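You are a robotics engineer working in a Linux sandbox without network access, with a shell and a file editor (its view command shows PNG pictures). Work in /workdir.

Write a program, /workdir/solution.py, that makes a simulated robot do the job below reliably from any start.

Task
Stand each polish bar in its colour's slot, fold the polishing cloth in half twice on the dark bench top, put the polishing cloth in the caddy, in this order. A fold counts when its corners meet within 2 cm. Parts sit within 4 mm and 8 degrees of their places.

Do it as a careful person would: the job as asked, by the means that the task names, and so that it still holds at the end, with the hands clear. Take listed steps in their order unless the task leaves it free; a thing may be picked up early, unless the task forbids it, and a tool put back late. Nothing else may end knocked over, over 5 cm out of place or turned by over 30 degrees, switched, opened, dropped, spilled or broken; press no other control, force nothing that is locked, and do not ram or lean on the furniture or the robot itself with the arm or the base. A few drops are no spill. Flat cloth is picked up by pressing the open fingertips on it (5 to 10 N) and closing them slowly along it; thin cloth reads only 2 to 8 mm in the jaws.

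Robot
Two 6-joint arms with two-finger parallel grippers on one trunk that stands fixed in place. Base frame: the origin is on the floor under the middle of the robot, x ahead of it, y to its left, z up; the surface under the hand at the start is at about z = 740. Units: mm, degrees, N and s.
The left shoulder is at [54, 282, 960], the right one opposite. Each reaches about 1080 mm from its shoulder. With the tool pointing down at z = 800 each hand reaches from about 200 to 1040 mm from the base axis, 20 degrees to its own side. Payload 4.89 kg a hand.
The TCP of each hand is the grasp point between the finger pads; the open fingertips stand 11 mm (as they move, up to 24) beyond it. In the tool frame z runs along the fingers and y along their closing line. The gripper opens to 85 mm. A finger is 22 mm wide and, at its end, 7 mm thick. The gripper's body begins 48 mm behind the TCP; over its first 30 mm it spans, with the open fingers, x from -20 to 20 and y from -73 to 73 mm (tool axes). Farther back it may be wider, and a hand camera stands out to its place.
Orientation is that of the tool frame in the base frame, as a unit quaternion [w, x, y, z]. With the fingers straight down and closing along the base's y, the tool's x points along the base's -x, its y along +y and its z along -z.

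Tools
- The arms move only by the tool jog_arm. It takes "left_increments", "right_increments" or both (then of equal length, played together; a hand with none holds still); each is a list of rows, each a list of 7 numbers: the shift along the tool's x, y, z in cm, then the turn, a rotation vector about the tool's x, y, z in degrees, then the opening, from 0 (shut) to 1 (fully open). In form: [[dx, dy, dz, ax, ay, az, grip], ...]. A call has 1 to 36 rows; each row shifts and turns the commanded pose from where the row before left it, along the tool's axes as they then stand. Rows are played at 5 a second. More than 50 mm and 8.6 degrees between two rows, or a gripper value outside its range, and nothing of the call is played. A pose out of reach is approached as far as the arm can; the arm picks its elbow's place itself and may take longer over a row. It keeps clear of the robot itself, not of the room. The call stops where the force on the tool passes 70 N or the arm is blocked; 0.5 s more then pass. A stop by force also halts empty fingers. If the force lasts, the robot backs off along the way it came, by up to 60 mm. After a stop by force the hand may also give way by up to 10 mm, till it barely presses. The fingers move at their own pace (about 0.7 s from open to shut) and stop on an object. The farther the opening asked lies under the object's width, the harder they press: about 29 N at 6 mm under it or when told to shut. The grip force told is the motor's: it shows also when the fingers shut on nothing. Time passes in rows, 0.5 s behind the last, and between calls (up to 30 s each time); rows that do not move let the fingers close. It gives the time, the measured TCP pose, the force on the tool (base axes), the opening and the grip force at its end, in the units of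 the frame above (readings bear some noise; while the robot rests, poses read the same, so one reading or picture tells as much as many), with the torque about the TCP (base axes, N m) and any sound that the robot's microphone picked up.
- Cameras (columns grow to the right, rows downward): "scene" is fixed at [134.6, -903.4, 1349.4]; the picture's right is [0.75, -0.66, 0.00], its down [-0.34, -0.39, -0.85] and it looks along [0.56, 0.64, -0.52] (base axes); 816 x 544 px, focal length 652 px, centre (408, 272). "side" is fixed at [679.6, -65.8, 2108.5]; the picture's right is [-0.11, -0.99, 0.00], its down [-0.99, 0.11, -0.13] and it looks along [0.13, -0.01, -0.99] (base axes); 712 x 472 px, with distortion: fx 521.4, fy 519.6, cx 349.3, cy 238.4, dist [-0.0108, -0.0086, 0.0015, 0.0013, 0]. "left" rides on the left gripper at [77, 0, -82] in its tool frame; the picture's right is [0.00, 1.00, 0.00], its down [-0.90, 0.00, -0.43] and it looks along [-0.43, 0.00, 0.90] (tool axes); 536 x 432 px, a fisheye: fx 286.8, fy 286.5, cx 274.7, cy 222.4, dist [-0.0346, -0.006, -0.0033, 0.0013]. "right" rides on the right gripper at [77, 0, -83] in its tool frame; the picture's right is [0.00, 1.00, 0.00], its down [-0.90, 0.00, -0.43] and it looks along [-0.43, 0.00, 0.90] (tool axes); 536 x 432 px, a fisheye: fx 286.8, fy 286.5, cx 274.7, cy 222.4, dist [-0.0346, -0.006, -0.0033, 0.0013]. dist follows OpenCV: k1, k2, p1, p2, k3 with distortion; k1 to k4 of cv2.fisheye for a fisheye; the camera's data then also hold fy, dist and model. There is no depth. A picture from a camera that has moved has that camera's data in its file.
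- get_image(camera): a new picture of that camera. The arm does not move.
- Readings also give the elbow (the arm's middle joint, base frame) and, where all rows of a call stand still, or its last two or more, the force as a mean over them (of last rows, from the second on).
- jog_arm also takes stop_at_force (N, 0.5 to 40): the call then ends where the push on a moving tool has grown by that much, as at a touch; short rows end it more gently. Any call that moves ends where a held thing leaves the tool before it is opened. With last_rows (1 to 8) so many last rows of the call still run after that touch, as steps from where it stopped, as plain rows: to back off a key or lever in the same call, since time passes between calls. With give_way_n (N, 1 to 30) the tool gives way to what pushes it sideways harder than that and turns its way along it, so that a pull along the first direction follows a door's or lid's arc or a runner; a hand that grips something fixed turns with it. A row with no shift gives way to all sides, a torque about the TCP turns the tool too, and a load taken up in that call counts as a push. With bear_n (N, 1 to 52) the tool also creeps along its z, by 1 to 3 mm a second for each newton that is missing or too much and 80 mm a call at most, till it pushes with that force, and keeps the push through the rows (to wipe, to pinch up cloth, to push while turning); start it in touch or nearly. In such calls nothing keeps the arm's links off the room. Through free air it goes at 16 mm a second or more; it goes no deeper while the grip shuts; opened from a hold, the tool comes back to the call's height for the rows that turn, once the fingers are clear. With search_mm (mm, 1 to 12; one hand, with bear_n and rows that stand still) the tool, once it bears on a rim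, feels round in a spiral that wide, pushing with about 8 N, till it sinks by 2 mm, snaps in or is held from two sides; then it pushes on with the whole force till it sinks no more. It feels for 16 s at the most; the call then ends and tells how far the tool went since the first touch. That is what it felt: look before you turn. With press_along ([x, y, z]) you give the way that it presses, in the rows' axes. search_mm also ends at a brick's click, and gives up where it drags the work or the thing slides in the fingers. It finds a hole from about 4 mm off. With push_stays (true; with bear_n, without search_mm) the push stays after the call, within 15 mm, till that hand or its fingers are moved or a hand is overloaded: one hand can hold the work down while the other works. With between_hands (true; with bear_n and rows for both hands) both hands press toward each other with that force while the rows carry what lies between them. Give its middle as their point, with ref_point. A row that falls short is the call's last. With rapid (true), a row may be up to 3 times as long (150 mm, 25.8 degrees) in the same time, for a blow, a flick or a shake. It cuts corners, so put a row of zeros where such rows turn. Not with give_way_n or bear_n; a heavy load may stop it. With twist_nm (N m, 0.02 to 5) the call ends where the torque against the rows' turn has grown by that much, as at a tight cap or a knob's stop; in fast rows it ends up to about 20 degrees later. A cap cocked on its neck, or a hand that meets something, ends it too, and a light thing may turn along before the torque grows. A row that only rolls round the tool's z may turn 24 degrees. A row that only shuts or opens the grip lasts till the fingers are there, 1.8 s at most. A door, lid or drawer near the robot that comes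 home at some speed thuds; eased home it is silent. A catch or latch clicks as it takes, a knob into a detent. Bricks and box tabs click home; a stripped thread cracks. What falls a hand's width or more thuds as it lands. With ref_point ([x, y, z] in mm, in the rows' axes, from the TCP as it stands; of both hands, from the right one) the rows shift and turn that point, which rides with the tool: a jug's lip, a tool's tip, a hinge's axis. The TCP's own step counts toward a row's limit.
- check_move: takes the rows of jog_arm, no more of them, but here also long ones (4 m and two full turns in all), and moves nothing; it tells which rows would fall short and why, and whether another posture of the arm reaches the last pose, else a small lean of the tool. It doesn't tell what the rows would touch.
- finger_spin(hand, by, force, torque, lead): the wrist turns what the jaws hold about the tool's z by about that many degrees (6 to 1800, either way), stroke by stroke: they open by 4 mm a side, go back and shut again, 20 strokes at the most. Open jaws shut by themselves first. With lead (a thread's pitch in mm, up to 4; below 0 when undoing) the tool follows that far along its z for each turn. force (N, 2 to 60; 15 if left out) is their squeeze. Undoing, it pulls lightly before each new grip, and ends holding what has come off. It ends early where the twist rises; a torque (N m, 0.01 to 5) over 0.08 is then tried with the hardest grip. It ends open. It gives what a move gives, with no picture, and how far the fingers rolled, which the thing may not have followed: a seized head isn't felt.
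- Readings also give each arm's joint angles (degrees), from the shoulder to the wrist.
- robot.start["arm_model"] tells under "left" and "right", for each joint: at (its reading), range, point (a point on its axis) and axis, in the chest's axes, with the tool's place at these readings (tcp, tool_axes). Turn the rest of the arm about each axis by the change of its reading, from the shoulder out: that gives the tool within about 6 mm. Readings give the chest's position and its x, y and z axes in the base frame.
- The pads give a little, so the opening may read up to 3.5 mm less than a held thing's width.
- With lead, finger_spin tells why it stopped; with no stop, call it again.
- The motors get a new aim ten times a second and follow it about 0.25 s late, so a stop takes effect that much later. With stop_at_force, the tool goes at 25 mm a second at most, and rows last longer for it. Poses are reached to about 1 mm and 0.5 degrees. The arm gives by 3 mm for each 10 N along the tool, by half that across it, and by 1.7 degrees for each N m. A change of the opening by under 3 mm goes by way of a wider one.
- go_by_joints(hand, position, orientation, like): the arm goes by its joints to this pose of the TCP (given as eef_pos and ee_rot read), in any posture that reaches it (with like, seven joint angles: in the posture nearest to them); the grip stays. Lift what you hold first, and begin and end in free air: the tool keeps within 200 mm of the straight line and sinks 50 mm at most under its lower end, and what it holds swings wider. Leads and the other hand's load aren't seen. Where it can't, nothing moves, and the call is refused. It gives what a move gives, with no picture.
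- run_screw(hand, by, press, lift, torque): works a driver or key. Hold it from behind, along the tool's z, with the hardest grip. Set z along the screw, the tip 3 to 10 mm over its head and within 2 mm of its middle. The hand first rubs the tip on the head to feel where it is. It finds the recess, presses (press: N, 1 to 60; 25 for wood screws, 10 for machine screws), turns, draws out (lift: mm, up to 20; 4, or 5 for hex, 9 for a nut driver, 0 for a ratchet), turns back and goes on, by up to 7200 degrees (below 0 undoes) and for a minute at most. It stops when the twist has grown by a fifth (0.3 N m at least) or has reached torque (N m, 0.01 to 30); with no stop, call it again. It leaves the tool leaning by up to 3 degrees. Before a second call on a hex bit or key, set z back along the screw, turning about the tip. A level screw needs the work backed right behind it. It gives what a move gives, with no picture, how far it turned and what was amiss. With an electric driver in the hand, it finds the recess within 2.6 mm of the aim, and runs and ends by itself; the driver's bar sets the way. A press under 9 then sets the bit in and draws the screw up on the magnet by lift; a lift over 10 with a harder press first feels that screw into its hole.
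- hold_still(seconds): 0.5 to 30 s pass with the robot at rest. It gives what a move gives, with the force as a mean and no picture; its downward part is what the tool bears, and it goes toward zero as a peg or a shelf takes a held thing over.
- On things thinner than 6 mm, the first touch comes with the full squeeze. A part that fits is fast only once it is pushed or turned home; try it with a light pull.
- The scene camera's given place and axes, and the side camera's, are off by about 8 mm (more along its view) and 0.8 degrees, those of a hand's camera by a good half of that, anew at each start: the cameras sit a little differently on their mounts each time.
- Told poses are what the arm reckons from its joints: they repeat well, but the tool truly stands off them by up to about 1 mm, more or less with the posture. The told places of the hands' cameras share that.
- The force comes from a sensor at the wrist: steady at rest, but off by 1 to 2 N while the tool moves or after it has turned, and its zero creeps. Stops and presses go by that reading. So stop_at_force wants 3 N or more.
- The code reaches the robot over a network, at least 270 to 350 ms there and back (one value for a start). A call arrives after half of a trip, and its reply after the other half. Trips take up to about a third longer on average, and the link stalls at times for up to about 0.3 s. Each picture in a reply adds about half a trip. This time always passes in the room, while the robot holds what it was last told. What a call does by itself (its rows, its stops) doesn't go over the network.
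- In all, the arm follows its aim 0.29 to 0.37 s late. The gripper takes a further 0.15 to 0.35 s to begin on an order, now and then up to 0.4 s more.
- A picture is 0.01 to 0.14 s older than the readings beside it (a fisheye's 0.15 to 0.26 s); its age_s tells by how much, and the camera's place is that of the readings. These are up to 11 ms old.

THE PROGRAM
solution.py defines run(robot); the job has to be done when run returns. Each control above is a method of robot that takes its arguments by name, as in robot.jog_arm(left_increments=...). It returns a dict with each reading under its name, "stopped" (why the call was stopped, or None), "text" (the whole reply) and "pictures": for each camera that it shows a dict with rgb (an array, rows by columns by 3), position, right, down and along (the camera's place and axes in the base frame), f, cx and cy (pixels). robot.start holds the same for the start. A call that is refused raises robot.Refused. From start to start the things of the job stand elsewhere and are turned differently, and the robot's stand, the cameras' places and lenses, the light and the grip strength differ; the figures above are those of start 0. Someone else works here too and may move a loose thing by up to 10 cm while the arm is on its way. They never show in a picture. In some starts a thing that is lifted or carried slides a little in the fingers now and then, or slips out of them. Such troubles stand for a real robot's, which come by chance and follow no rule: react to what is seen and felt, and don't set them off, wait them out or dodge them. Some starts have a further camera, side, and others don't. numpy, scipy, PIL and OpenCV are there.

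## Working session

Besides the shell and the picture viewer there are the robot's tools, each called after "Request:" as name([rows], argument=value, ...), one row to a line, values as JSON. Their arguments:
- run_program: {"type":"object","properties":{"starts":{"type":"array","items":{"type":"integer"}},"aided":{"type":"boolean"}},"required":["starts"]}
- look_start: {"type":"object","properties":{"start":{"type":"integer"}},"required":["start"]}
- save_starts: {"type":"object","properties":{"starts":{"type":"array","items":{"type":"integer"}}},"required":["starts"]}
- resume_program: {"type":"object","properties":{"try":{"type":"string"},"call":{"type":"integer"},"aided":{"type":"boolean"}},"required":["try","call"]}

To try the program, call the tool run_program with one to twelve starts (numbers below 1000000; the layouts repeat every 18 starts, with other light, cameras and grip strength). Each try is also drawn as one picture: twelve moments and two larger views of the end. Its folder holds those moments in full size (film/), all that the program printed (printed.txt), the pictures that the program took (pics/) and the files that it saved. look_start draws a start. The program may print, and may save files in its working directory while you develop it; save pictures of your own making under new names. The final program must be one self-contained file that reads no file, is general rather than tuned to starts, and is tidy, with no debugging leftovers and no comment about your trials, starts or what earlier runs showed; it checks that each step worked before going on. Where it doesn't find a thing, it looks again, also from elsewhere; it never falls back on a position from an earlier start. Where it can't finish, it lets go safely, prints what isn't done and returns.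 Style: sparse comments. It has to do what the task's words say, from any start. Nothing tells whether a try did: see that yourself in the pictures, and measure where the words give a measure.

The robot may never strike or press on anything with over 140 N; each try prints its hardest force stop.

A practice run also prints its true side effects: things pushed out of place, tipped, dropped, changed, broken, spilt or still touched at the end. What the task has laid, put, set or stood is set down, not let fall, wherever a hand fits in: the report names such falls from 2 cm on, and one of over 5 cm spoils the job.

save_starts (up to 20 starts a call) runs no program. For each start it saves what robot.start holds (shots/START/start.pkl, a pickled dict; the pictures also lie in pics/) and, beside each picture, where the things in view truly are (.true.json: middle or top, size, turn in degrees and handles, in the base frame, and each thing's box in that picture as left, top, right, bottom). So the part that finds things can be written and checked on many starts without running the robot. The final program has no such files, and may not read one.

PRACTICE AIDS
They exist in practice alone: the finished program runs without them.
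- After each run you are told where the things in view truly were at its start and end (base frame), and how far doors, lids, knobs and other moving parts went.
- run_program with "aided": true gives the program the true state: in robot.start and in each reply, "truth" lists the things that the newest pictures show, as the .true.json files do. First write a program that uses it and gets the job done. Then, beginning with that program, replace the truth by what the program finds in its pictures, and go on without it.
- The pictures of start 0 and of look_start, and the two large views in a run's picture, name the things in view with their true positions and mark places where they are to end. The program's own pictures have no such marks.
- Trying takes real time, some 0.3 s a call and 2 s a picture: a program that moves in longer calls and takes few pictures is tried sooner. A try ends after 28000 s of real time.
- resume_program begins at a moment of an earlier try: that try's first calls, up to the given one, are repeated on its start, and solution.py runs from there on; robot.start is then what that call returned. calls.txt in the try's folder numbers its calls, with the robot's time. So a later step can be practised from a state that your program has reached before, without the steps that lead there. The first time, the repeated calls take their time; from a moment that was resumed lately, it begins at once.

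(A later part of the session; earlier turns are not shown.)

```bash
cd /workdir; cat src/c_arms.py src/d_bars.py
```

```text
# ---------------------------------------------------------------- arms

SIDE = {"left": 1.0, "right": -1.0}
OTHER = {"left": "right", "right": "left"}
SHOULDER = {hand: np.array([60.0, 420.0 * side, 960.0]) for hand, side in SIDE.items()}
TRAVEL_Z, REACH = 925.0, 985.0


def pose(point, yaw=0.0, lean=0.0, roll=0.0):
    return np.array([*point, yaw, lean, roll], float)


def shifted(p, offset):
    return p + np.array([*offset, 0, 0, 0])


def raised(p, z):
    return shifted(p, (0, 0, max(z - p[2], 0)))


def parked(hand, yaw):
    return pose((560, 480 * SIDE[hand], 1000), np.clip(yaw, -90, 90))


def angles_of(axes, near_yaw=0.0):
    yaw, roll, pitch = Rotation.from_matrix(axes @ tool()).as_euler("ZXY", degrees=True)
    return near_yaw + wrap(yaw - near_yaw), -pitch, roll


def reach_margin(hand, p):
    """Millimetres of stretch, or degrees of joint travel, that the arm has left at this pose."""
    side, axes = SIDE[hand], tool(*p[3:6])
    wrist = p[:3] - 242 * axes[:, 2] - SHOULDER[hand]
    azimuth = bearing(wrist) + side * np.degrees(np.arcsin(min(134 / np.hypot(*wrist[:2]), 1)))
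    normal = heading(azimuth + 90)
    link = unit(np.cross(axes[:, 2], normal))
    stretch = np.linalg.norm((wrist - 100 * link) @ np.column_stack([heading(azimuth), UP]))
    spin = np.degrees(np.arctan2(axes[:, 1] @ link, -axes[:, 0] @ link))
    tilt = np.degrees(np.arcsin(abs(axes[:, 2] @ normal)))
    return min(800 - stretch, stretch - 210, 160 - abs(spin), 165 - abs(p[3] - azimuth), 65 - tilt)


def reaches(hand, *poses):
    return all(reach_margin(hand, p) > 0 for p in poses)


class Arms:
    """Moves the hands through poses (x, y, z, yaw, lean, roll); a seventh number is the opening in mm."""

    def __init__(self, robot):
        self.robot = robot
        self.errors = {hand: np.zeros(6) for hand in HANDS}
        self.pose = {hand: np.zeros(6) for hand in HANDS}
        self._note(robot.start, {})
        self.opening = {hand: min(self.width(hand), 85.0) for hand in HANDS}

    def _note(self, reply, near_yaws):
        self.reply = reply
        for hand in HANDS:
            w, *vector = reply[hand + "_ee_rot"]
            axes = Rotation.from_quat([*vector, w]).as_matrix()
            self.pose[hand] = pose(reply[hand + "_eef_pos"], *angles_of(axes, near_yaws.get(hand, self.pose[hand][3])))

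    def width(self, hand):
        return float(self.reply[hand + "_gripper_width"])

    def force(self, hand):
        return np.array(self.reply[hand + "_wrist_force"], float)

    def axes(self, hand):
        return tool(*self.pose[hand][3:])

    def move(self, paths, step=42.0, spin=8.0, least=1, **options):
        """Plays the hands' paths together; returns why the robot stopped early, or None."""
        now = {hand: np.append(self.pose[hand], self.opening[hand]) for hand in paths}
        rows, yaws = {hand: [] for hand in paths}, {hand: [] for hand in paths}
        for k in range(max(map(len, paths.values()))):
            goals = {hand: np.append(path[min(k, len(path) - 1)], now[hand][6])[:7] for hand, path in paths.items()}
            count = int(np.ceil(max(least, *(dist(goals[h][:3], now[h][:3]) / step for h in paths),
                                    *(np.abs(goals[h] - now[h])[3:6].sum() / spin for h in paths))))
            for hand in paths:
                for a, b in itertools.pairwise(np.linspace(now[hand], goals[hand], count + 1)):
                    axes = tool(*a[3:6])
                    rows[hand].append([*((b - a)[:3] @ axes / 10), *rotvec(axes.T @ tool(*b[3:6])), np.clip(b[6] / 85, 0, 1)])
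                    yaws[hand].append(b[3])
            now = goals
        total = len(next(iter(rows.values())))
        for part in np.array_split(np.arange(total), -(-total // 36)):
            chunk = {hand: np.array(rows[hand])[part] for hand in paths}
            reply = self.robot.jog_arm(**{h + "_increments": c.tolist() for h, c in chunk.items()}, **options)
            self._note(reply, {hand: (self.pose[hand][3] + yaws[hand][part[-1]]) / 2 for hand in paths})
            self.opening.update({hand: 85 * c[-1, 6] for hand, c in chunk.items()})
            if self.reply["stopped"]:
                return self.reply["stopped"]
        return None

    def go(self, hand, *path, **options):
        return self.move({hand: path}, **options)

    def grip(self, hand, opening):
        return self.go(hand, np.append(self.pose[hand], opening))

    def route(self, hand, goal, height=TRAVEL_Z):
        """Up, across and down to the goal; the high parts are drawn in where the arm is too short."""
        corners = []
        for end in (self.pose[hand], goal):
            corner = raised(end[:6], height)
            for _ in range(40):
                if reaches(hand, corner):
                    break
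                corner = shifted(corner, -4 * heading(bearing(corner[:3] - SHOULDER[hand])))
            corners.append(np.append(corner, end[6:]))
        return [*corners, goal]

    def travel(self, goals, height=TRAVEL_Z, park=True, **options):
        goals = dict(goals)
        if park and len(goals) == 1:
            (hand, goal), = goals.items()
            idle = OTHER[hand]
            if SIDE[idle] * (self.pose[idle][1] - goal[1]) < 420:
                goals[idle] = parked(idle, self.pose[idle][3])
        return self.move({hand: self.route(hand, goal, height) for hand, goal in goals.items()}, **options)

    def look(self, hand):
        picture = self.robot.get_image(camera=hand)["pictures"][hand]
        return View(hand, picture, self.pose[hand][:3].copy(), self.axes(hand), self.width(hand), self.errors[hand])


# ---------------------------------------------------------------- the bench and what is on it

SURVEY = ((720, 470, 1050, 0, 0), (720, 170, 1050, 0, 0), (800, 230, 930, 75, 0), (800, 330, 930, -75, 0),
          (760, 300, 900, 0, 30), (740, 300, 1000, 0, -15))
LEANS = (0, 8, 14, 18, 22, 26)


class Bench:
    def __init__(self, arms):
        self.arms, self.edge, self.caddy, self.slots, self.bars, self.views = arms, None, None, {}, {}, []

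    def things(self, but=None):
        return [self.caddy] + [bar for name, bar in self.bars.items() if name != but]

    def slot(self, name, lift=0.0):
        return self.caddy.world([SLOT_X, self.slots[name], CADDY_FLOOR + (BAR[2] - CADDY[2]) / 2 + lift])

    def tray(self):
        return self.caddy.world([TRAY_X, 0, CADDY_FLOOR - CADDY[2] / 2])

    def caddy_hand(self):
        return HANDS[int(self.caddy.centre[1] < 0)]

    def slotted(self, name):
        return name in self.bars and dist(self.bars[name].centre, self.slot(name)) < 8

    def move_caddy(self, caddy):
        names, self.caddy = [name for name in COLOURS if self.slotted(name)], caddy
        self.bars.update({name: make_bar(name, self.slot(name), caddy.axes) for name in names})

    def survey(self, stations=SURVEY, offset=(0, 0, 0)):
        self.views = []
        for x, y, z, yaw, lean in stations:
            goals = {hand: np.append(shifted(pose((x, y - 620 * (hand == "right"), z), yaw, lean), offset), 85) for hand in HANDS}
            self.arms.travel(goals)
            self.views += [self.arms.look(hand) for hand in HANDS]

    def find_all(self):
        for offset in ((0, 0, 0), (-40, 60, 40), (20, -60, 20)):
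            self.survey(offset=offset)
            self.caddy = find_caddy(self.views)
            if self.caddy:
                break
        else:
            raise Failure("the caddy was not found")
        for name in COLOURS:
            self.bars.update({name: bar for bar in find_bar(self.views, name, self.things())[:1]})
        fit_boxes(self.views, self.things(), errors=self.arms.errors, stages=((12, True),) + ROUGH)
        for name in list(self.bars):
            self.bars[name] = refit_bar(self.views, self.bars[name], self.things(name))
        fit_boxes(self.views, self.things(), errors=self.arms.errors, stages=FINE)
        self.slots, self.edge = slot_colours(self.views, self.caddy), find_edge(self.views)
        for view in self.views:
            view._maps.clear()

    def bare(self, points):
        """Whether the survey showed bare bench top at all of these points."""
        return agreement(self.views, "bench", points[..., None, :]).min(-1) > 0.35


def hand_points(opening):
    """Points on the fingers, the gripper's body and the camera, in the tool frame."""
    w, tip = opening / 2, tip_length(opening)
    finger = np.vstack([box_points((-11, 0, 11), (w, w + 7), (tip,)), box_points((-11, 0, 11), (w + 13,), (tip - 10, tip - 25)),
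                        box_points((-16, 16), (w + 26,), (-25,)), box_points((-20, 20), (35, 73), (-48,))])
    return np.vstack([finger, finger * [1, -1, 1], box_points((55, 77, 99), (-22, 0, 22), (-65, -100))])


def clearance(p, opening, things):
    points = p[:3] + hand_points(opening) @ tool(*p[3:6]).T
    gaps = [points[:, 2].min() - BENCH + 4]
    for thing in things:
        gap = thing.gap(points)
        if thing.name == "wood":
            inside = TRAY / 2 - np.abs(thing.local(points)[:, :2] - (TRAY_X, 0))
            gap = np.maximum(gap, np.minimum(inside.min(1), points[:, 2] - BENCH - CADDY_FLOOR + 4))
        gaps.append(gap.min())
    return min(gaps)


def stands(bar):
    return abs(bar.axes[2, 2]) > 0.9


class Grasp:
    """A way to hold a bar: across its side of the given size, with the tool at this yaw and lean."""

    def __init__(self, hand, bar, side, yaw, lean, depth):
        self.hand, self.side, self.depth, self.size, self.opening = hand, side, depth, BAR[side], BAR[side] + 16
        along, tip = tool(yaw, lean)[:, 2], tip_length(self.size)
        if stands(bar):
            point = bar.centre + UP * (BAR[2] - depth) / 2 - along * (tip + depth / 2 / along[2])
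        else:
            low = bar.corners()[:, 2].min() + 4 + 11 * abs(np.sin(np.radians(lean)))
            point = at(bar.centre - 6 * np.sign(lean) * heading(yaw), low) - along * tip
        self.pose = pose(point, yaw, lean)
        self.hover = shifted(self.pose, (0, 0, 60 if stands(bar) else 90))
        self.hold(bar, self.pose)

    def hold(self, bar, p):
        axes = tool(*p[3:])
        self.offset, self.axes = (bar.centre - p[:3]) @ axes, axes.T @ bar.axes

    def bar_at(self, name, p):
        axes = tool(*p[3:])
        bar = make_bar(name, p[:3] + axes @ self.offset, axes @ self.axes)
        bar.frame = axes
        return bar

    def upright_at(self, centre, yaw):
        """The tool pose that stands the held bar there, with the jaws' faces along that yaw."""
        long = self.axes[:, 2]
        leans = [wrap(np.degrees(np.arctan2(-s * long[0], -s * long[2]))) for s in (1, -1)]
        lean = min(leans, key=abs)
        return pose(centre - tool(yaw, lean) @ self.offset, yaw, lean)


def cloth_beside(bench, bar, side):
    """How much cloth stands where the fingers would take this side of the bar, from 0 to 1."""
    spots = box_points((-13, -6, 0, 6, 13), [s * (BAR[side] / 2 + k) for s in (-1, 1) for k in (3, 7, 12)], [BAR[2] / 2 - 19])
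    return within_cloth(bench.views, bar.world(spots[:, [1 - side, side, 2]]), bench.things()).mean() if stands(bar) else 0


def grasps(bench, bar):
    """All grasps within reach and with room for the hand, the easiest first."""
    options = []
    for side in (side for side in (1, 0) if abs(bar.axes[2, side]) < 0.5):
        cloth = cloth_beside(bench, bar, side)
        for hand, flip, lean in itertools.product(HANDS, (90, -90), LEANS if stands(bar) else (25, 38, -52, -65)):
            yaw = wrap(bearing(bar.axes[:, side]) + flip)
            grasp = Grasp(hand, bar, side, yaw, lean, 9 if cloth > 0.15 else 15)
            if reaches(hand, grasp.pose, grasp.hover):
                room = clearance(grasp.pose, grasp.opening, bench.things(bar.name))
                twist = abs(yaw - bearing(bar.centre - SHOULDER[hand]))
                grasp.risk = 6 * max(8 - room, 0) + 200 * max(cloth - 0.15, 0)
                grasp.cost = grasp.risk + twist / 10 + abs(lean) / 3 + abs(bar.centre[1] - SHOULDER[hand][1]) / 50
                options += [grasp] * bool(room > 0)
    return sorted(options, key=lambda grasp: grasp.cost)


def slot_yaw(bench, name, grasp):
    """The yaw at which this grasp takes the bar into its slot, or None."""
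    for yaw in sorted((wrap(bench.caddy.yaw + flip) for flip in (0, 180)), key=abs):
        if grasp.side == 1 and reaches(grasp.hand, *(grasp.upright_at(bench.slot(name, lift), yaw) for lift in (0, 82))):
            return yaw
    return None


def direct_grasp(bench, bar):
    options = grasps(bench, bar) if stands(bar) else []
    safe = (grasp for grasp in options if grasp.risk < options[0].risk + 20)
    return next((grasp for grasp in safe if slot_yaw(bench, bar.name, grasp) is not None), None)


def stopover(bench, bar, grasp):
    """A pose that stands the held bar on bare bench, where a hand can take it on to its slot."""
    things = bench.things(bar.name)
    spots = Plan((660, -560), (920, 420), 30).points(BENCH).reshape(-1, 3)
    spots = spots[bench.bare(spots[:, None] + box_points((-35, 0, 35), (-35, 0, 35), [0]))]
    room = np.min([thing.gap(spots + 20 * UP) for thing in things], 0)
    cost = np.linalg.norm(spots - bar.centre, axis=1) + 8 * np.maximum(80 - room, 0) + 2 * np.maximum(spots[:, 0] - 760, 0)
    for spot in spots[np.argsort(cost)][:150]:
        for yaw in sorted((0, 45, -45, 90, -90), key=lambda a: abs(a - grasp.pose[3])):
            goal = grasp.upright_at(spot + UP * BAR[2] / 2, yaw)
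            if reaches(grasp.hand, goal, shifted(goal, (0, 0, 90))) and clearance(goal, grasp.opening, things) > 12:
                if direct_grasp(bench, grasp.bar_at(bar.name, goal)):
                    return goal
    return None


def plan_bar(bench, name):
    """A grasp, and a stopover if that grasp cannot take the bar to its slot."""
    bar = bench.bars[name]
    grasp = direct_grasp(bench, bar)
    if grasp:
        return grasp, None
    for grasp in grasps(bench, bar)[:6]:
        goal = stopover(bench, bar, grasp)
        if goal is not None:
            return grasp, goal
    return None, None


# ---------------------------------------------------------------- the bars

GOOD_FIT = 0.5


def look_for_bar(bench, name, views, near=None):
    """Fits the bar anew from these views, standing or lying; returns whether it was found."""
    others, best, best_score = bench.things(name), None, 0.3
    for rests in (RESTS[:1], RESTS[1:]):
        if best_score > 0.65:
            break
        for bar in find_bar(views, name, others, near, rests)[:3]:
            fit = refit_bar(views, bar, others, (0, 90, 45, 135))
            if fit.quality > GOOD_FIT + 0.1 and fit.quality * bar.quality > best_score:
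                best, best_score = fit, fit.quality * bar.quality
    note('found', best, best_score)
    if best:
        bench.bars[name] = best
    return best is not None


def search_bar(bench, name, hand=None, near=None):
    """Looks round the place where the bar was last, then over the whole bench."""
    arms = bench.arms
    bench.bars.pop(name, None)
    if hand:
        views = []
        for side in (-1, 1):
            azimuth = bearing(near - SHOULDER[hand]) + 30 * side
            goal = pose(at(near - 90 * heading(azimuth), 960), azimuth, 5)
            arms.travel({hand: np.append(arms.route(hand, goal)[1], 85)})
            views.append(arms.look(hand))
        if look_for_bar(bench, name, views, near):
            return True
    for offset in ((0, 0, 0), (40, -70, 0)):
        bench.survey(offset=offset)
        if look_for_bar(bench, name, bench.views):
            return True
    return False


def holds_bar(arms, grasp):
    return abs(arms.width(grasp.hand) - grasp.size + 1) < 4


def pick_bar(bench, name, grasp):
    """Returns the grasp as it was made once the bar is held and lifted, else None."""
    arms, hand, bar = bench.arms, grasp.hand, bench.bars[name]
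    arms.travel({hand: np.append(grasp.hover, 70)})
    fit = refit_bar([arms.look(hand)], bar, bench.things(name), (0, 25, -25))
    note('refit', fit, bar)
    if fit.quality > GOOD_FIT:
        bench.bars[name] = fit
        yaw = grasp.pose[3] + wrap(bearing(fit.axes[:, grasp.side]) + 90 - grasp.pose[3], 180)
        grasp = Grasp(hand, fit, grasp.side, yaw, grasp.pose[4], grasp.depth)
        if dist(fit.centre, bar.centre) > 12 or reach_margin(hand, grasp.pose) < -5:
            return None
        arms.go(hand, np.append(grasp.hover, grasp.opening), shifted(grasp.pose, (0, 0, 26 if stands(fit) else 44)), step=25)
        if not arms.go(hand, grasp.pose, step=5, stop_at_force=8):
            arms.grip(hand, 0)
            if holds_bar(arms, grasp):
                arms.go(hand, shifted(arms.pose[hand], (0, 0, 12)), grasp.hover, step=20)
                if holds_bar(arms, grasp):
                    return grasp
            else:
                arms.grip(hand, grasp.opening)
        arms.go(hand, grasp.hover)
    search_bar(bench, name, hand, bar.centre)
    return None


def check_hold(bench, name, grasp):
    """Measures how the bar sits in the fingers; returns the view, or None if the bar is gone."""
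    arms, hand = bench.arms, grasp.hand
    if not holds_bar(arms, grasp):
        return None
    view = arms.look(hand)
    fits = []
    for span, swing in ((3, 0), (20, 24)):
        fit = grasp.bar_at(name, arms.pose[hand])
        snap(view, fit, (), [(x, 0, z, 0, a, 0) for x in np.linspace(-span, span, min(2 * span + 1, 21))
                             for z in range(-2, 15) for a in range(-swing, swing + 1, 3)])
        fit_boxes([view], [fit], stages=FINE, freedom=np.array([2, 1, 2, 0, swing / 12, 0]))
        note('hold', fit, ((fit.centre - grasp.bar_at(name, arms.pose[hand]).centre) @ arms.axes(hand)).round(1))
        fits.append(fit)
    bar = fits[fits[1].quality > fits[0].quality + 0.2]
    if bar.quality > GOOD_FIT:
        grasp.hold(bar, arms.pose[hand])
    return view


def release_bar(arms, grasp, gap):
    arms.grip(grasp.hand, grasp.size + gap)
    arms.go(grasp.hand, shifted(arms.pose[grasp.hand], (0, 0, 25)), step=10)
    arms.go(grasp.hand, arms.route(grasp.hand, arms.pose[grasp.hand])[0])


def stand_bar(bench, name, grasp, goal):
    arms, hand = bench.arms, grasp.hand
    centre = grasp.bar_at(name, goal).centre
    arms.travel({hand: shifted(goal, (0, 0, 45))}, height=TRAVEL_Z + 15, step=32)
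    if check_hold(bench, name, grasp) is None:
        return False
    goal = grasp.upright_at(centre, goal[3])
    arms.go(hand, shifted(goal, (0, 0, 45)), shifted(goal, (0, 0, 10)), step=20)
    arms.go(hand, shifted(goal, (0, 0, -4)), step=5, stop_at_force=5)
    held = holds_bar(arms, grasp)
    bench.bars[name] = grasp.bar_at(name, goal)
    release_bar(arms, grasp, 16)
    return held


def track_caddy(bench, view, leeway, *held):
    """Refines the caddy's place from one view; returns whether it is still within the leeway."""
    fit, others = make_caddy(bench.caddy.centre, bench.caddy.yaw), [*bench.bars.values(), *held]
    snap(view, fit, others, [(x, y, 0, 0, 0, a) for x in range(-6, 7, 2) for y in range(-6, 7, 2) for a in (-1.5, 0, 1.5)])
    fit_boxes([view], [fit], others, stages=FINE)
    note('caddy', fit, bench.caddy)
    if fit.quality < GOOD_FIT or dist(fit.centre, bench.caddy.centre) > leeway:
        return False
    bench.move_caddy(fit)
    return True


def locate_caddy(bench, hand):
    """Looks at the caddy from above and, if it is no longer in its place, from round about; returns the first view."""
    arms, views = bench.arms, []
    for x, y, z in ((-50, 0, 960), (-90, 130, 1030), (-90, -130, 1030), (40, 0, 1030)):
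        goal = pose(at(bench.caddy.centre + (x, y, 0), z), 0, 4)
        arms.travel({hand: np.append(arms.route(hand, goal)[1], 85 * (arms.opening[hand] > 0))})
        views.append(arms.look(hand))
        if len(views) == 1 and track_caddy(bench, views[0], 12):
            return views[0]
    caddy = find_caddy(views)
    if caddy is None:
        raise Failure("the caddy was lost from sight")
    fit_boxes(views, [caddy])
    note('RELOCATED', caddy)
    bench.move_caddy(caddy)
    return views[0]


def tipped(p, pivot, degrees):
    """The pose swung about its closing line through the pivot."""
    swing = turn(-degrees * heading(p[3] + 90))
    return pose(pivot + swing @ (p[:3] - pivot), p[3], p[4] + degrees)


def slot_bar(bench, name, grasp):
    """Takes the held bar into its slot as far as the fingers fit, after a miss with one edge first; returns whether it got in."""
    arms, hand = bench.arms, grasp.hand
    yaw, depth = slot_yaw(bench, name, grasp), CADDY[2] - CADDY_FLOOR
    bench.bars.pop(name)
    crowded = any(dist(bar.centre, bench.slot(name)) < 50 for bar in bench.bars.values())

    def above(lift, ahead=0.0, aside=0.0):
        angle = yaw + wrap(bench.caddy.yaw - yaw, 180)
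        return grasp.upright_at(bench.slot(name, lift) + ahead * heading(angle) + aside * heading(angle + 90), angle)

    arms.travel({hand: above(depth + 52)}, height=TRAVEL_Z + 10, step=32)
    for attempt, (tilt, aside) in enumerate(((0, 0), (14, 0), (14, 1.5), (14, -1.5), (0, 0), (14, 3), (14, -3))):
        view = check_hold(bench, name, grasp)
        if view and (attempt == 4 or not track_caddy(bench, view, 4, grasp.bar_at(name, arms.pose[hand]))):
            locate_caddy(bench, hand)
            arms.travel({hand: above(depth + 52)}, step=32)
            view = check_hold(bench, name, grasp)
        if view is None:
            return False
        entered = above(depth - 6, -tilt / 10, aside)
        edge = bench.slot(name, depth - BAR[2] / 2) - SLOT[0] / 2 * heading(entered[3])
        entry = shifted(tipped(entered, edge, tilt), tilt / 2 * heading(entered[3]))
        fingertips = above(0)[:3] + tip_length(grasp.size) * tool(*above(0)[3:])[:, 2]
        lift = max(bench.slot(name, BAR[2] / 2)[2] - 2 - fingertips[2], 0) if crowded else -3
        arms.go(hand, shifted(entry, 45 * UP), shifted(entry, 16 * UP), step=20)
        righting = [tipped(entered, edge, angle) for angle in range(tilt, -1, -7)]
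        arms.go(hand, shifted(entry, 12 * UP), entry, *righting, above(lift, 0, aside), step=5, spin=3, stop_at_force=6)
        short = arms.pose[hand][2] - above(0)[2]
        note('short', short, lift)
        if short < depth - 11 and holds_bar(arms, grasp):
            release_bar(arms, grasp, 4.5)
            return in_slot(bench, name, arms.look(hand))
        arms.go(hand, shifted(arms.pose[hand], 25 * UP), above(depth + 30), step=15)
    stand_bar(bench, name, grasp, grasp.upright_at(bench.tray() + UP * BAR[2] / 2, yaw))
    return False


def in_slot(bench, name, view):
    bar = make_bar(name, bench.slot(name), bench.caddy.axes)
    snap(view, bar, bench.things(name), [(x, y, z, 0, 0, 0) for x in (-2, 0, 2) for y in (-2, 0, 2) for z in range(0, 30, 2)])
    fit_boxes([view], [bar], bench.things(name), stages=FINE, freedom=np.array([2, 2, 2, 0, 0, 0]))
    note('in slot', bar)
    if bar.quality > 0.4 and dist(bar.centre, bench.slot(name)) < 7:
        bench.bars[name] = make_bar(name, bench.slot(name), bench.caddy.axes)
        return True
    return False


def place_bar(bench, name):
    """Returns whether the bar stands in its slot; it is picked up anew wherever it has slipped to."""
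    arms = bench.arms
    if name not in bench.bars:
        search_bar(bench, name)
    for _ in range(8):
        if name not in bench.bars or bench.slotted(name):
            break
        bar, (grasp, goal) = bench.bars[name], plan_bar(bench, name)
        if grasp is None:
            break
        grasp = pick_bar(bench, name, grasp)
        if grasp and not (slot_bar(bench, name, grasp) if goal is None else stand_bar(bench, name, grasp, goal)):
            here = arms.pose[grasp.hand][:3]
            search_bar(bench, name, grasp.hand, here + unit(bar.centre - here) * min(dist(bar.centre, here), 70))
    return bench.slotted(name)


def place_bars(bench):
    for _ in range(3):
        for name in COLOURS:
            note('=====', name)
            if not place_bar(bench, name):
                bench.bars.pop(name, None)
        view = locate_caddy(bench, bench.caddy_hand())
        for name in [name for name in bench.bars if not in_slot(bench, name, view)]:
            search_bar(bench, name, bench.caddy_hand(), bench.slot(name))
        if all(map(bench.slotted, COLOURS)):
            return
    raise Failure("not in its slot: " + ", ".join(name for name in COLOURS if not bench.slotted(name)))
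```

```bash
cd /workdir; cat src/e_shape.py src/f_cloth.py
```

```text
# ---------------------------------------------------------------- seeing the cloth

def fit_line(points):
    middle = points.mean(0)
    way = np.linalg.svd(points - middle, full_matrices=False)[2][0]
    return middle, way * np.sign(way @ (points[-1] - points[0]))


def cross(a, b):
    return a[0] * b[1] - a[1] * b[0]


def resampled(ring, step):
    """The closed outline, smoothed, counter-clockwise and in even steps."""
    if cv2.contourArea(ring.astype(np.float32), oriented=True) < 0:
        ring = ring[::-1]
    ring = ndimage.gaussian_filter1d(ring, 1.0, axis=0, mode="wrap")
    ring = np.vstack([ring, ring[:1]])
    run = np.concatenate([[0], np.cumsum(np.linalg.norm(np.diff(ring, axis=0), axis=1))])
    return np.column_stack([np.interp(np.arange(0, run[-1], step), run, column) for column in ring.T])


class Shape:
    """The cloth from above; each spot is taken from the view that is most nearly over it."""

    def __init__(self, views, plan, level=BENCH + 1):
        self.plan, points = plan, plan.points(level)
        best, cloth = np.full(plan.shape, np.inf), np.zeros(plan.shape, bool)
        for view in views:
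            pixels = view.project(points)
            slant = np.linalg.norm(plan.xy - view.position[:2], axis=-1) / (view.position[2] - level)
            better = view.sees(pixels) & (slant < best)
            cloth[better], best[better] = view.sample(view.likeness("cloth"), pixels[better]) > 0.5, slant[better]
        cloth = cv2.morphologyEx(cloth.astype(np.uint8), cv2.MORPH_OPEN, np.ones((3, 3), np.uint8))
        contours = cv2.findContours(cloth, cv2.RETR_EXTERNAL, cv2.CHAIN_APPROX_NONE)[0]
        self.area = max(map(cv2.contourArea, contours), default=0) * plan.step ** 2
        self.found = self.area > 3000
        if self.found:
            contour = max(contours, key=cv2.contourArea)
            self.outline = resampled(plan.place(contour[:, 0]), 1.5)
            self.depth = plan.step * ndimage.distance_transform_edt(cv2.fillPoly(0 * cloth, [contour], 1))
            self.centre = plan.xy[self.depth > 0].mean(0)

    def near(self):
        """The middle of the side nearest the robot."""
        front = self.outline[self.outline[:, 0] < self.outline[:, 0].min() + 110]
        return np.array([front[:, 0].min(), (front[:, 1].min() + front[:, 1].max()) / 2])

    def extreme(self, way):
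        return self.outline[(self.outline @ heading(way)[:2]).argmax()]

    def inside(self, wanted, margin):
        """The spot near the wanted one that has about this much cloth on all sides."""
        cost = np.linalg.norm((self.plan.xy - wanted) * (2, 1), axis=-1) + 4 * np.maximum(margin - self.depth, 0)
        return self.plan.xy[self.depth > 0][cost[self.depth > 0].argmin()]

    def corner(self, way):
        """The corner toward this bearing as its two sides give it, and a measure in mm of how spoilt it is."""
        point = self.extreme(way)
        for _ in range(3):
            ring = np.roll(self.outline, -np.linalg.norm(self.outline - point, axis=1).argmin(), 0)
            (a, u), (b, v) = fit_line(ring[14:50]), fit_line(ring[-14:-50:-1])
            point = a + u * cross(b - a, v) / max(cross(u, v), 0.3)
        skew = abs(np.degrees(np.arctan2(cross(u, v), u @ v)) - 90)
        return point, np.linalg.norm(self.outline - point, axis=1).min() + max(skew - 14, 0)

    def front(self):
        """The left and the right one of the corners nearest the robot, and their flaws."""
        return map(np.array, zip(self.corner(135), self.corner(-135)))

    def box(self):
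        """The sides of the smallest rectangle round the cloth, the shorter first, and the longer one's bearing."""
        _, sides, angle = cv2.minAreaRect(self.outline.astype(np.float32))
        return sorted(sides), angle + 90 * (sides[1] > sides[0])


def find_edge(views):
    """How far ahead the bench's front edge runs."""
    points, score = Plan((400, -150), (850, 350), 0.5).points(BENCH)[:, ::20], 0
    for view in views:
        pixels = view.project(points)
        colour, seen = view.sample(view.colour, pixels), view.sees(pixels)
        step = np.minimum(np.linalg.norm(colour[8:] - colour[:-8], axis=-1), 40)
        top = ndimage.uniform_filter1d(view.sample(view.likeness("bench"), pixels), 40, axis=0, origin=-20)[8:]
        score = score + (step * top * seen[8:] * seen[:-8]).sum(1)
    return points[4:-4, 0, 0][ndimage.gaussian_filter1d(score, 3).argmax()]


# ---------------------------------------------------------------- handling the cloth

CLOTH = np.array([298.0, 328.0])
OVERHANG = 21.0  # the cloth is slid this far past the bench's edge, where the jaws can take it flat
TOE_IN, TAKING, LANDING, TRAILING = 15.0, 65.0, 55.0, -40.0


class Mishap(Exception):
    """The cloth has left a hand, or an arm did not get to its place."""


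def holding(hand, point, roll=0.0, opening=0.0, turned=0.0, lean=TOE_IN):
    """The pose with the fingertips at this point and the camera outward, swung forward by roll or as the reach needs."""
    yaw, options = turned - 90 * SIDE[hand], []
    for tilt in range(0, max(int(70 - roll), 1), 3):
        axes = turn([0, -tilt, 0]) @ tool(yaw, lean, roll * SIDE[hand])
        options.append(np.append(pose(point - tip_length(opening) * axes[:, 2], *angles_of(axes, yaw)), opening))
        if reach_margin(hand, options[-1]) > 3:
            break
    return max(options, key=lambda p: reach_margin(hand, p))


class Cloth:
    def __init__(self, bench):
        self.bench, self.arms, self.edge = bench, bench.arms, bench.edge
        self.holders, self.near = [], None
        self.side = -np.sign(bench.caddy.centre[1])
        self.inner, self.outer = HANDS[::-1] if self.side > 0 else HANDS

    def middle(self, span, y=0.0):
        """The place nearest to y at which two hands this far apart work clear of the caddy."""
        least = (self.side * self.bench.caddy.corners()[:, 1]).max() + 115 + span / 2
        return self.side * max(least, min(self.side * y, 300 - span / 2))

    def tips(self, hand):
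        return self.arms.pose[hand][:3] + tip_length(self.arms.width(hand)) * self.arms.axes(hand)[:, 2]

    def holds(self, hand):
        return 0.6 < self.arms.width(hand) < 20

    def follow(self, *steps, **options):
        """Moves the hands through the steps together, and makes sure that they still hold the cloth."""
        stop = self.arms.move({hand: [step[hand] for step in steps] for hand in steps[0]}, **options)
        held, self.holders = self.holders, list(filter(self.holds, self.holders))
        if held != self.holders:
            note('SLIP', held, self.holders)
            raise Mishap
        return stop

    def approach(self, goals):
        self.arms.travel(goals, 860, park=not self.holders)
        if any(dist(self.arms.pose[hand][:3], goal[:3]) > 15 for hand, goal in goals.items()):
            note('SHORT', goals)
            raise Mishap

    def shape(self, views):
        x, y = max(self.near[0], self.edge), self.near[1]
        shape = Shape(views, Plan((self.edge - 80, y - 400), (x + 420, y + 400), 1.5))
        draw_shape(self, shape, views)
        return shape

    def search(self):
        self.let_go(self.holders)
        for offset in (None, (0, 0, 0), (40, 80, 30)):
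            if offset:
                self.bench.survey(SURVEY[:2] + SURVEY[-1:], offset)
            shape, self.bench.views = Shape(self.bench.views, Plan((self.edge - 40, -750), (1350, 750), 4)), []
            if shape.found:
                self.near = shape.near()
                return
        raise Failure("the cloth was not found")

    def look(self, hands=HANDS, width=300.0, depths=(-0.5,)):
        """The cloth as seen from over its front side, moved on by the depths as shares of the camera's height."""
        height, aside = (320, max(width / 2 - 60, 90)) if len(hands) > 1 else (440, -15)
        for _ in range(4):
            if self.near is None:
                self.search()
            views, before = [], self.near
            for depth in depths:
                roll = max(-40 * depth, 0)
                x, z = min(before[0] + depth * height + 1.6 * roll, 880), BENCH + height - 92
                goals = {h: holding(h, (x, before[1] + SIDE[h] * aside, z), roll, 85, lean=5) for h in hands}
                self.arms.travel(goals, park=not self.holders)
                views += [self.arms.look(hand) for hand in hands]
            shape = self.shape(views)
            self.near = shape.near() if shape.found else None
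            if shape.found and abs(self.near[0] - before[0] - 25) < 100 and abs(self.near[1] - before[1]) < 70:
                return shape
        raise Failure("the cloth could not be made out")

    def tow(self, spots, pivot, goal, turned=0.0):
        """Slides the cloth under shut fingertips till the pivot is at the goal; a hand that holds it goes along."""
        arms, along = self.arms, {}
        for hand in self.holders:
            start = self.tips(hand)
            span = start[:2] + (goal[0] - pivot[0], 0) - goal
            along[hand] = start, at(goal + unit(span) * min(np.linalg.norm(span), dist(start[:2], pivot)), start[2])

        def step(t, z):
            spin, poses = turn(t * turned * UP)[:2, :2], {}
            for hand, spot in spots.items():
                x, y = pivot + t * (goal - pivot) + spin @ (spot - pivot)
                poses[hand] = holding(hand, (max(x, self.edge + 14), y, BENCH + z[hand]), turned=(t - 0.5) * turned, lean=0)
            return poses

        def level(z):
            return dict.fromkeys(spots, z)

        self.approach(step(0, level(75)))
        self.follow(step(0, level(18)), step=20)
        rest = {hand: arms.force(hand)[2] for hand in spots}
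        self.follow(step(0, level(1)), step=5)
        z = {hand: 1 - np.clip(0.3 * (5 - arms.force(hand)[2] + rest[hand]), -8, 3) for hand in spots}
        note('press', *z.values())
        self.follow(*(step(t, z) | {h: holding(h, a + t * (b - a), TRAILING) for h, (a, b) in along.items()}
                      for t in np.linspace(0, 1, 2 + int(abs(turned) / 10))), step=13, spin=4)
        self.follow(step(1, level(70)), step=24)
        self.near = self.near + goal - pivot

    def clamp(self, ys, lean=TOE_IN):
        """Shuts the jaws flat on the cloth where it stands out over the edge; returns whether all of them hold it."""
        def step(x, height, opening, roll=TAKING):
            return {hand: holding(hand, (self.edge + x, y, BENCH + height), roll, opening, lean=lean) for hand, y in ys.items()}

        self.approach(step(-60, 110, 70, 30))
        self.follow(step(-70, 6, 70))
        if not self.follow(step(-3, 6, 70), step=14):
            self.follow(step(-3, 6, 0), least=6)
            dbg(self.arms, ys)
            if all(map(self.holds, ys)):
                self.holders += list(ys)
                return True
            self.follow(step(-3, 6, 40), least=4)
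        self.follow(step(-70, 6, 40), step=14)
        return False

    def let_go(self, hands, opening=16):
        """Opens the jaws a little and draws them off the cloth the way they point."""
        hands, self.holders = list(hands), [hand for hand in self.holders if hand not in hands]
        steps = [{}, {}, {}]
        for hand in hands:
            back = -tool(self.arms.pose[hand][3], 0, self.arms.pose[hand][5])[:, 2]
            lift, away = 0.3 * opening * np.hypot(*back[:2]) * UP, 30 * unit(back * (1, 1, 0.4))
            for step, offset in zip(steps, (lift, lift + away, lift + 1.3 * away + 60 * UP)):
                step[hand] = np.append(shifted(self.arms.pose[hand], offset), opening)
        for step in steps * bool(hands):
            if self.follow(step, step=20, least=4):
                self.follow(step, step=10)

    def line(self, x, height, span, roll=0.0, y=None):
        """Both hands side by side."""
        y = self.middle(span) if y is None else y
        return {h: holding(h, (self.edge + x, y + SIDE[h] * span / 2, BENCH + height), roll) for h in HANDS}

    def draw_on(self, span, length, far):
        """Lets the cloth hang before the bench and draws it over the edge, which smooths its free end."""
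        self.follow(self.line(-70, length + 25, span), self.line(-70, 130, span), self.line(far, 110, span, TRAILING / 2), step=26)
        self.near = np.array([self.edge + 10, self.middle(span)])

    def lay_down(self, span, far):
        self.follow(self.line(far + 45, 55, span, TRAILING), self.line(far + 70, 11, span, TRAILING), step=18)

    def lay_from_one(self):
        """Hangs the cloth over the bench and draws it out."""
        hand, = self.holders
        start, run = np.array([self.edge + 20, self.middle(300) - 90 * SIDE[hand]]), np.array([330, 240 * SIDE[hand]])
        here = self.tips(hand)
        self.arms.travel({OTHER[hand]: parked(OTHER[hand], 90 * SIDE[hand])}, park=False)
        self.follow({hand: holding(hand, here + (10, 0, 70), 40)}, {hand: holding(hand, at(here + (50, 0, 0), BENCH + 300))},
                    *({hand: holding(hand, at(start + t * run, BENCH + 450 - 370 * t), TRAILING * t)} for t in (0, 0.33, 0.67, 1)), step=30)
        self.near = start + 0.2 * run

    def lay_from_two(self):
        """Stretches the cloth between the hands and lays it out; the hand that has held it longer lets go."""
        here = {hand: self.tips(hand) for hand in HANDS}
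        span = max(dist(here["left"][:2], here["right"][:2]) - 8, 110)
        y = (here["left"][1] + here["right"][1]) / 2
        lifted = {h: holding(h, at(here[h], BENCH + 110), 40 * (h == self.holders[1])) for h in HANDS}
        self.follow(lifted, self.line(40, 370, span, y=y), step=28)
        self.follow(self.line(40, 370, 430, y=y), step=2.5, stop_at_force=4)
        span = dist(*map(self.tips, HANDS)) - 10
        length = float(np.interp(span, (200, 270, 310, 370), (340, 315, 290, 250)))
        note('stretched', span + 10)
        self.follow(self.line(40, 370, span, y=y), step=10)
        self.draw_on(span, length, length - 95)
        self.lay_down(span, length - 95)
        self.let_go(self.holders[:1], 30)

    def spread(self):
        """Takes the tip that trails behind, hand after hand, till two neighbouring corners are held and the cloth lies open."""
        laid = not self.holders
        for _ in range(40):
            try:
                if self.holders and not laid:
                    self.lay_from_two() if len(self.holders) > 1 else self.lay_from_one()
                hand, laid = OTHER[self.holders[0]] if self.holders else self.outer, True
                shape = self.look([hand])
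                corners, flaws = shape.front()
                if flaws.max() < 25 and 270 < dist(*corners) < 350 and shape.area > 0.7 * CLOTH.prod():
                    return self.let_go(self.holders, 30)
                tip = shape.extreme(180 - 10 * SIDE[hand])
                goal = np.array([self.edge - OVERHANG - 3, self.middle(0, tip[1])])
                for holder in self.holders:
                    goal[1] += SIDE[hand] * max(130 - SIDE[hand] * (goal[1] - self.tips(holder)[1]), 0)
                if abs(tip[0] - goal[0]) > 8 or abs(tip[1] - goal[1]) > 30:
                    self.tow({hand: shape.inside((max(tip[0] + 50, self.edge + 25), tip[1]), 14)}, tip, goal)
                else:
                    laid = not self.clamp({hand: shape.inside((self.edge - 10, tip[1]), 10)[1]})
            except Mishap:
                laid = False
        raise Failure("the cloth could not be spread out")

    def present(self, width):
        """Slides the cloth's front side out over the edge; returns its corners and their flaws, or None."""
        least, overhang = np.inf, OVERHANG - 4 * (width > 220)
        for attempt in range(5):
            corners, flaws = self.look(width=width).front()
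            across, pivot, least = corners[0] - corners[1], corners.mean(0), np.minimum(least, flaws)
            note('front', corners, flaws, TC())
            if flaws.max() > 35 or abs(np.linalg.norm(across) - width) > 45:
                return None
            goal = np.array([self.edge - overhang, self.middle(width - 60, pivot[1])])
            if np.abs(corners[:, 0] - goal[0] + 0.5).max() < 3 + attempt and abs(pivot[1] - goal[1]) < 20:
                return corners, least
            onward = heading(bearing(across) - 90)[:2] * max(50, self.edge + 25 - corners[:, 0].min())
            spots = {h: corner + onward - 35 * SIDE[h] * unit(across) for h, corner in zip(HANDS, corners)}
            self.tow(spots if width > 220 else {self.inner: pivot + 1.3 * onward}, pivot, goal, 90 - bearing(across))
        return None

    def fold(self, width, length=None, tolerance=np.inf):
        """Takes the front side, draws the cloth onto the bench and brings that side back onto the trailing one.

        Returns the cloth's width and length, or None. Where corners are flawed, the cloth is only turned over."""
        front = self.present(width)
        if front is None:
            return None
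        corners, flaws = front
        width = dist(*corners)
        length = length or CLOTH[int(width < CLOTH.mean())]
        ys = {hand: corner[1] - SIDE[hand] * (19 + 1.3 * max(flaw - 7, 0)) for hand, corner, flaw in zip(HANDS, corners, flaws)}
        if not self.clamp(ys):
            return None
        offsets = np.array([self.tips(hand)[:2] for hand in HANDS]) - corners - (2, 0)
        note('offsets', offsets)
        span, y, run = ys["left"] - ys["right"], np.mean(list(ys.values())), length - 2 * offsets[:, 0].mean()
        self.follow(self.line(5, 45, span, 55, y), self.line(30, 130, span, 25, y), self.line(30, length, span), step=26)
        self.draw_on(span, length, length - 48)
        self.follow(self.line(48 + run / 2, 10 + 0.4 * run, span), step=20)
        shape = self.shape([self.arms.look(hand) for hand in HANDS])
        if not shape.found:
            raise Mishap
        ends, end_flaws = shape.front()
        note('ends', ends, end_flaws, width, dist(*ends), TC())
        if max(*flaws, *end_flaws, abs(dist(*ends) - width) / 2) > tolerance:
            self.lay_down(span, length - 55)
            self.let_go(HANDS, 30)
            return None
        goals = (ends + offsets).mean(0) + np.outer((1, -1), unit(np.subtract(*(ends + offsets)))) * span / 2
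        self.follow(*({h: holding(h, at(goal + (ahead * run, 0), BENCH + 11 + rise * run), roll) for h, goal in zip(HANDS, goals)}
                      for ahead, rise, roll in ((0.45, 0.39, 5), (0.3, 0.31, 30), (0.12, 0.15, 50), (0, 0, LANDING))), step=14)
        dbg(self.arms, HANDS)
        self.let_go(HANDS)
        self.near = ends.mean(0)
        return width, length

    def check_fold(self, width, length):
        """The cloth's shape if it lies halved with no layer standing out, else None."""
        shape = self.look(width=width, depths=(0, length / 640))
        sides, wanted = np.array(shape.box()[0]), np.sort([width, length / 2])
        note('CHECK', sides, wanted, shape.area / sides.prod(), gaps(), TC())
        return shape if (np.abs(sides - wanted + 3) < 15).all() and shape.area > 0.88 * sides.prod() else None

    def turn_strip(self, shape):
        """Turns the once folded cloth end on."""
        skew = wrap(shape.box()[1] - 90, 180)
        spots = {hand: shape.centre + 122 * SIDE[hand] * heading(90 + skew)[:2] for hand in HANDS}
        goal = np.array([self.edge + 165, self.middle(180)])
        self.tow(spots, shape.centre, goal, -90 * self.side - skew)
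        self.near = goal - (165, 0)

    def put_away(self, width, length):
        """Takes the folded cloth by its open side and lays it out in the tray; returns whether it got hold of it."""
        bench, hand = self.bench, self.inner
        locate_caddy(bench, hand)
        front = self.present(width)
        if front is None or not self.clamp({hand: front[0][:, 1].mean()}, lean=0):
            return False
        here, free = self.tips(hand), length - OVERHANG
        flip = START % 2

        def over(way, ahead, height, roll):
            point = bench.tray() + (ahead + length / 2 - free) * heading(way) + height * UP
            return holding(hand, point, -roll if flip else roll, turned=way - 180 * flip, lean=0)

        def ease(way):
            poses = over(way, 0, 18, 26), over(way, free - 10, free + 100, 0)
            return min(clearance(poses[0], 16, bench.things()), 10) - abs(poses[0][3]) / 45 - 50 * (not reaches(hand, *poses))

        way = max(wrap(bench.caddy.yaw) + 90 * np.arange(-3, 5), key=ease)
        note('way', way, ease(way))
        self.follow(*({hand: holding(hand, here + (x, 0, z), roll, lean=0)} for x, z, roll in ((8, 40, 55), (35, 125, 25), (70, free + 105, 0))),
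                    {hand: over(way, free - 10, free + 100, 0)}, {hand: over(way, free - 10, free + 20, 0)}, step=22)
        dbg(self.arms, [hand])
        self.follow(*({hand: over(way, ahead * free, 9 + rise * free, roll)}
                      for ahead, rise, roll in ((0.7, 0.85, 10), (0.3, 0.45, 22), (0.08, 0.15, 26))), step=12)
        self.follow({hand: over(way, 0, 10, 26)}, step=5, stop_at_force=6)
        dbg(self.arms, [hand])
        self.let_go([hand], 18)
        self.arms.look(hand)
        locate_caddy(bench, hand); note('IN TRAY', TC(), gaps())
        return True

    def pack(self):
        for attempt in range(9):
            self.spread()
            note('OPEN', self.arms.robot.n, TC())
            try:
                size = self.fold(CLOTH.mean(), tolerance=11 + attempt)
                shape = size and self.check_fold(*size)
                if shape:
                    note('FOLD1', self.arms.robot.n)
                    self.turn_strip(shape)
                    size = self.fold(*shape.box()[0])
                    shape = size and self.check_fold(*size)
                    note('FOLD2', self.arms.robot.n, bool(shape))
                    if shape and self.put_away(size[0], size[1] / 2 - 4):
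                        return
            except Mishap:
                pass
        raise Failure("the cloth could not be folded")
```

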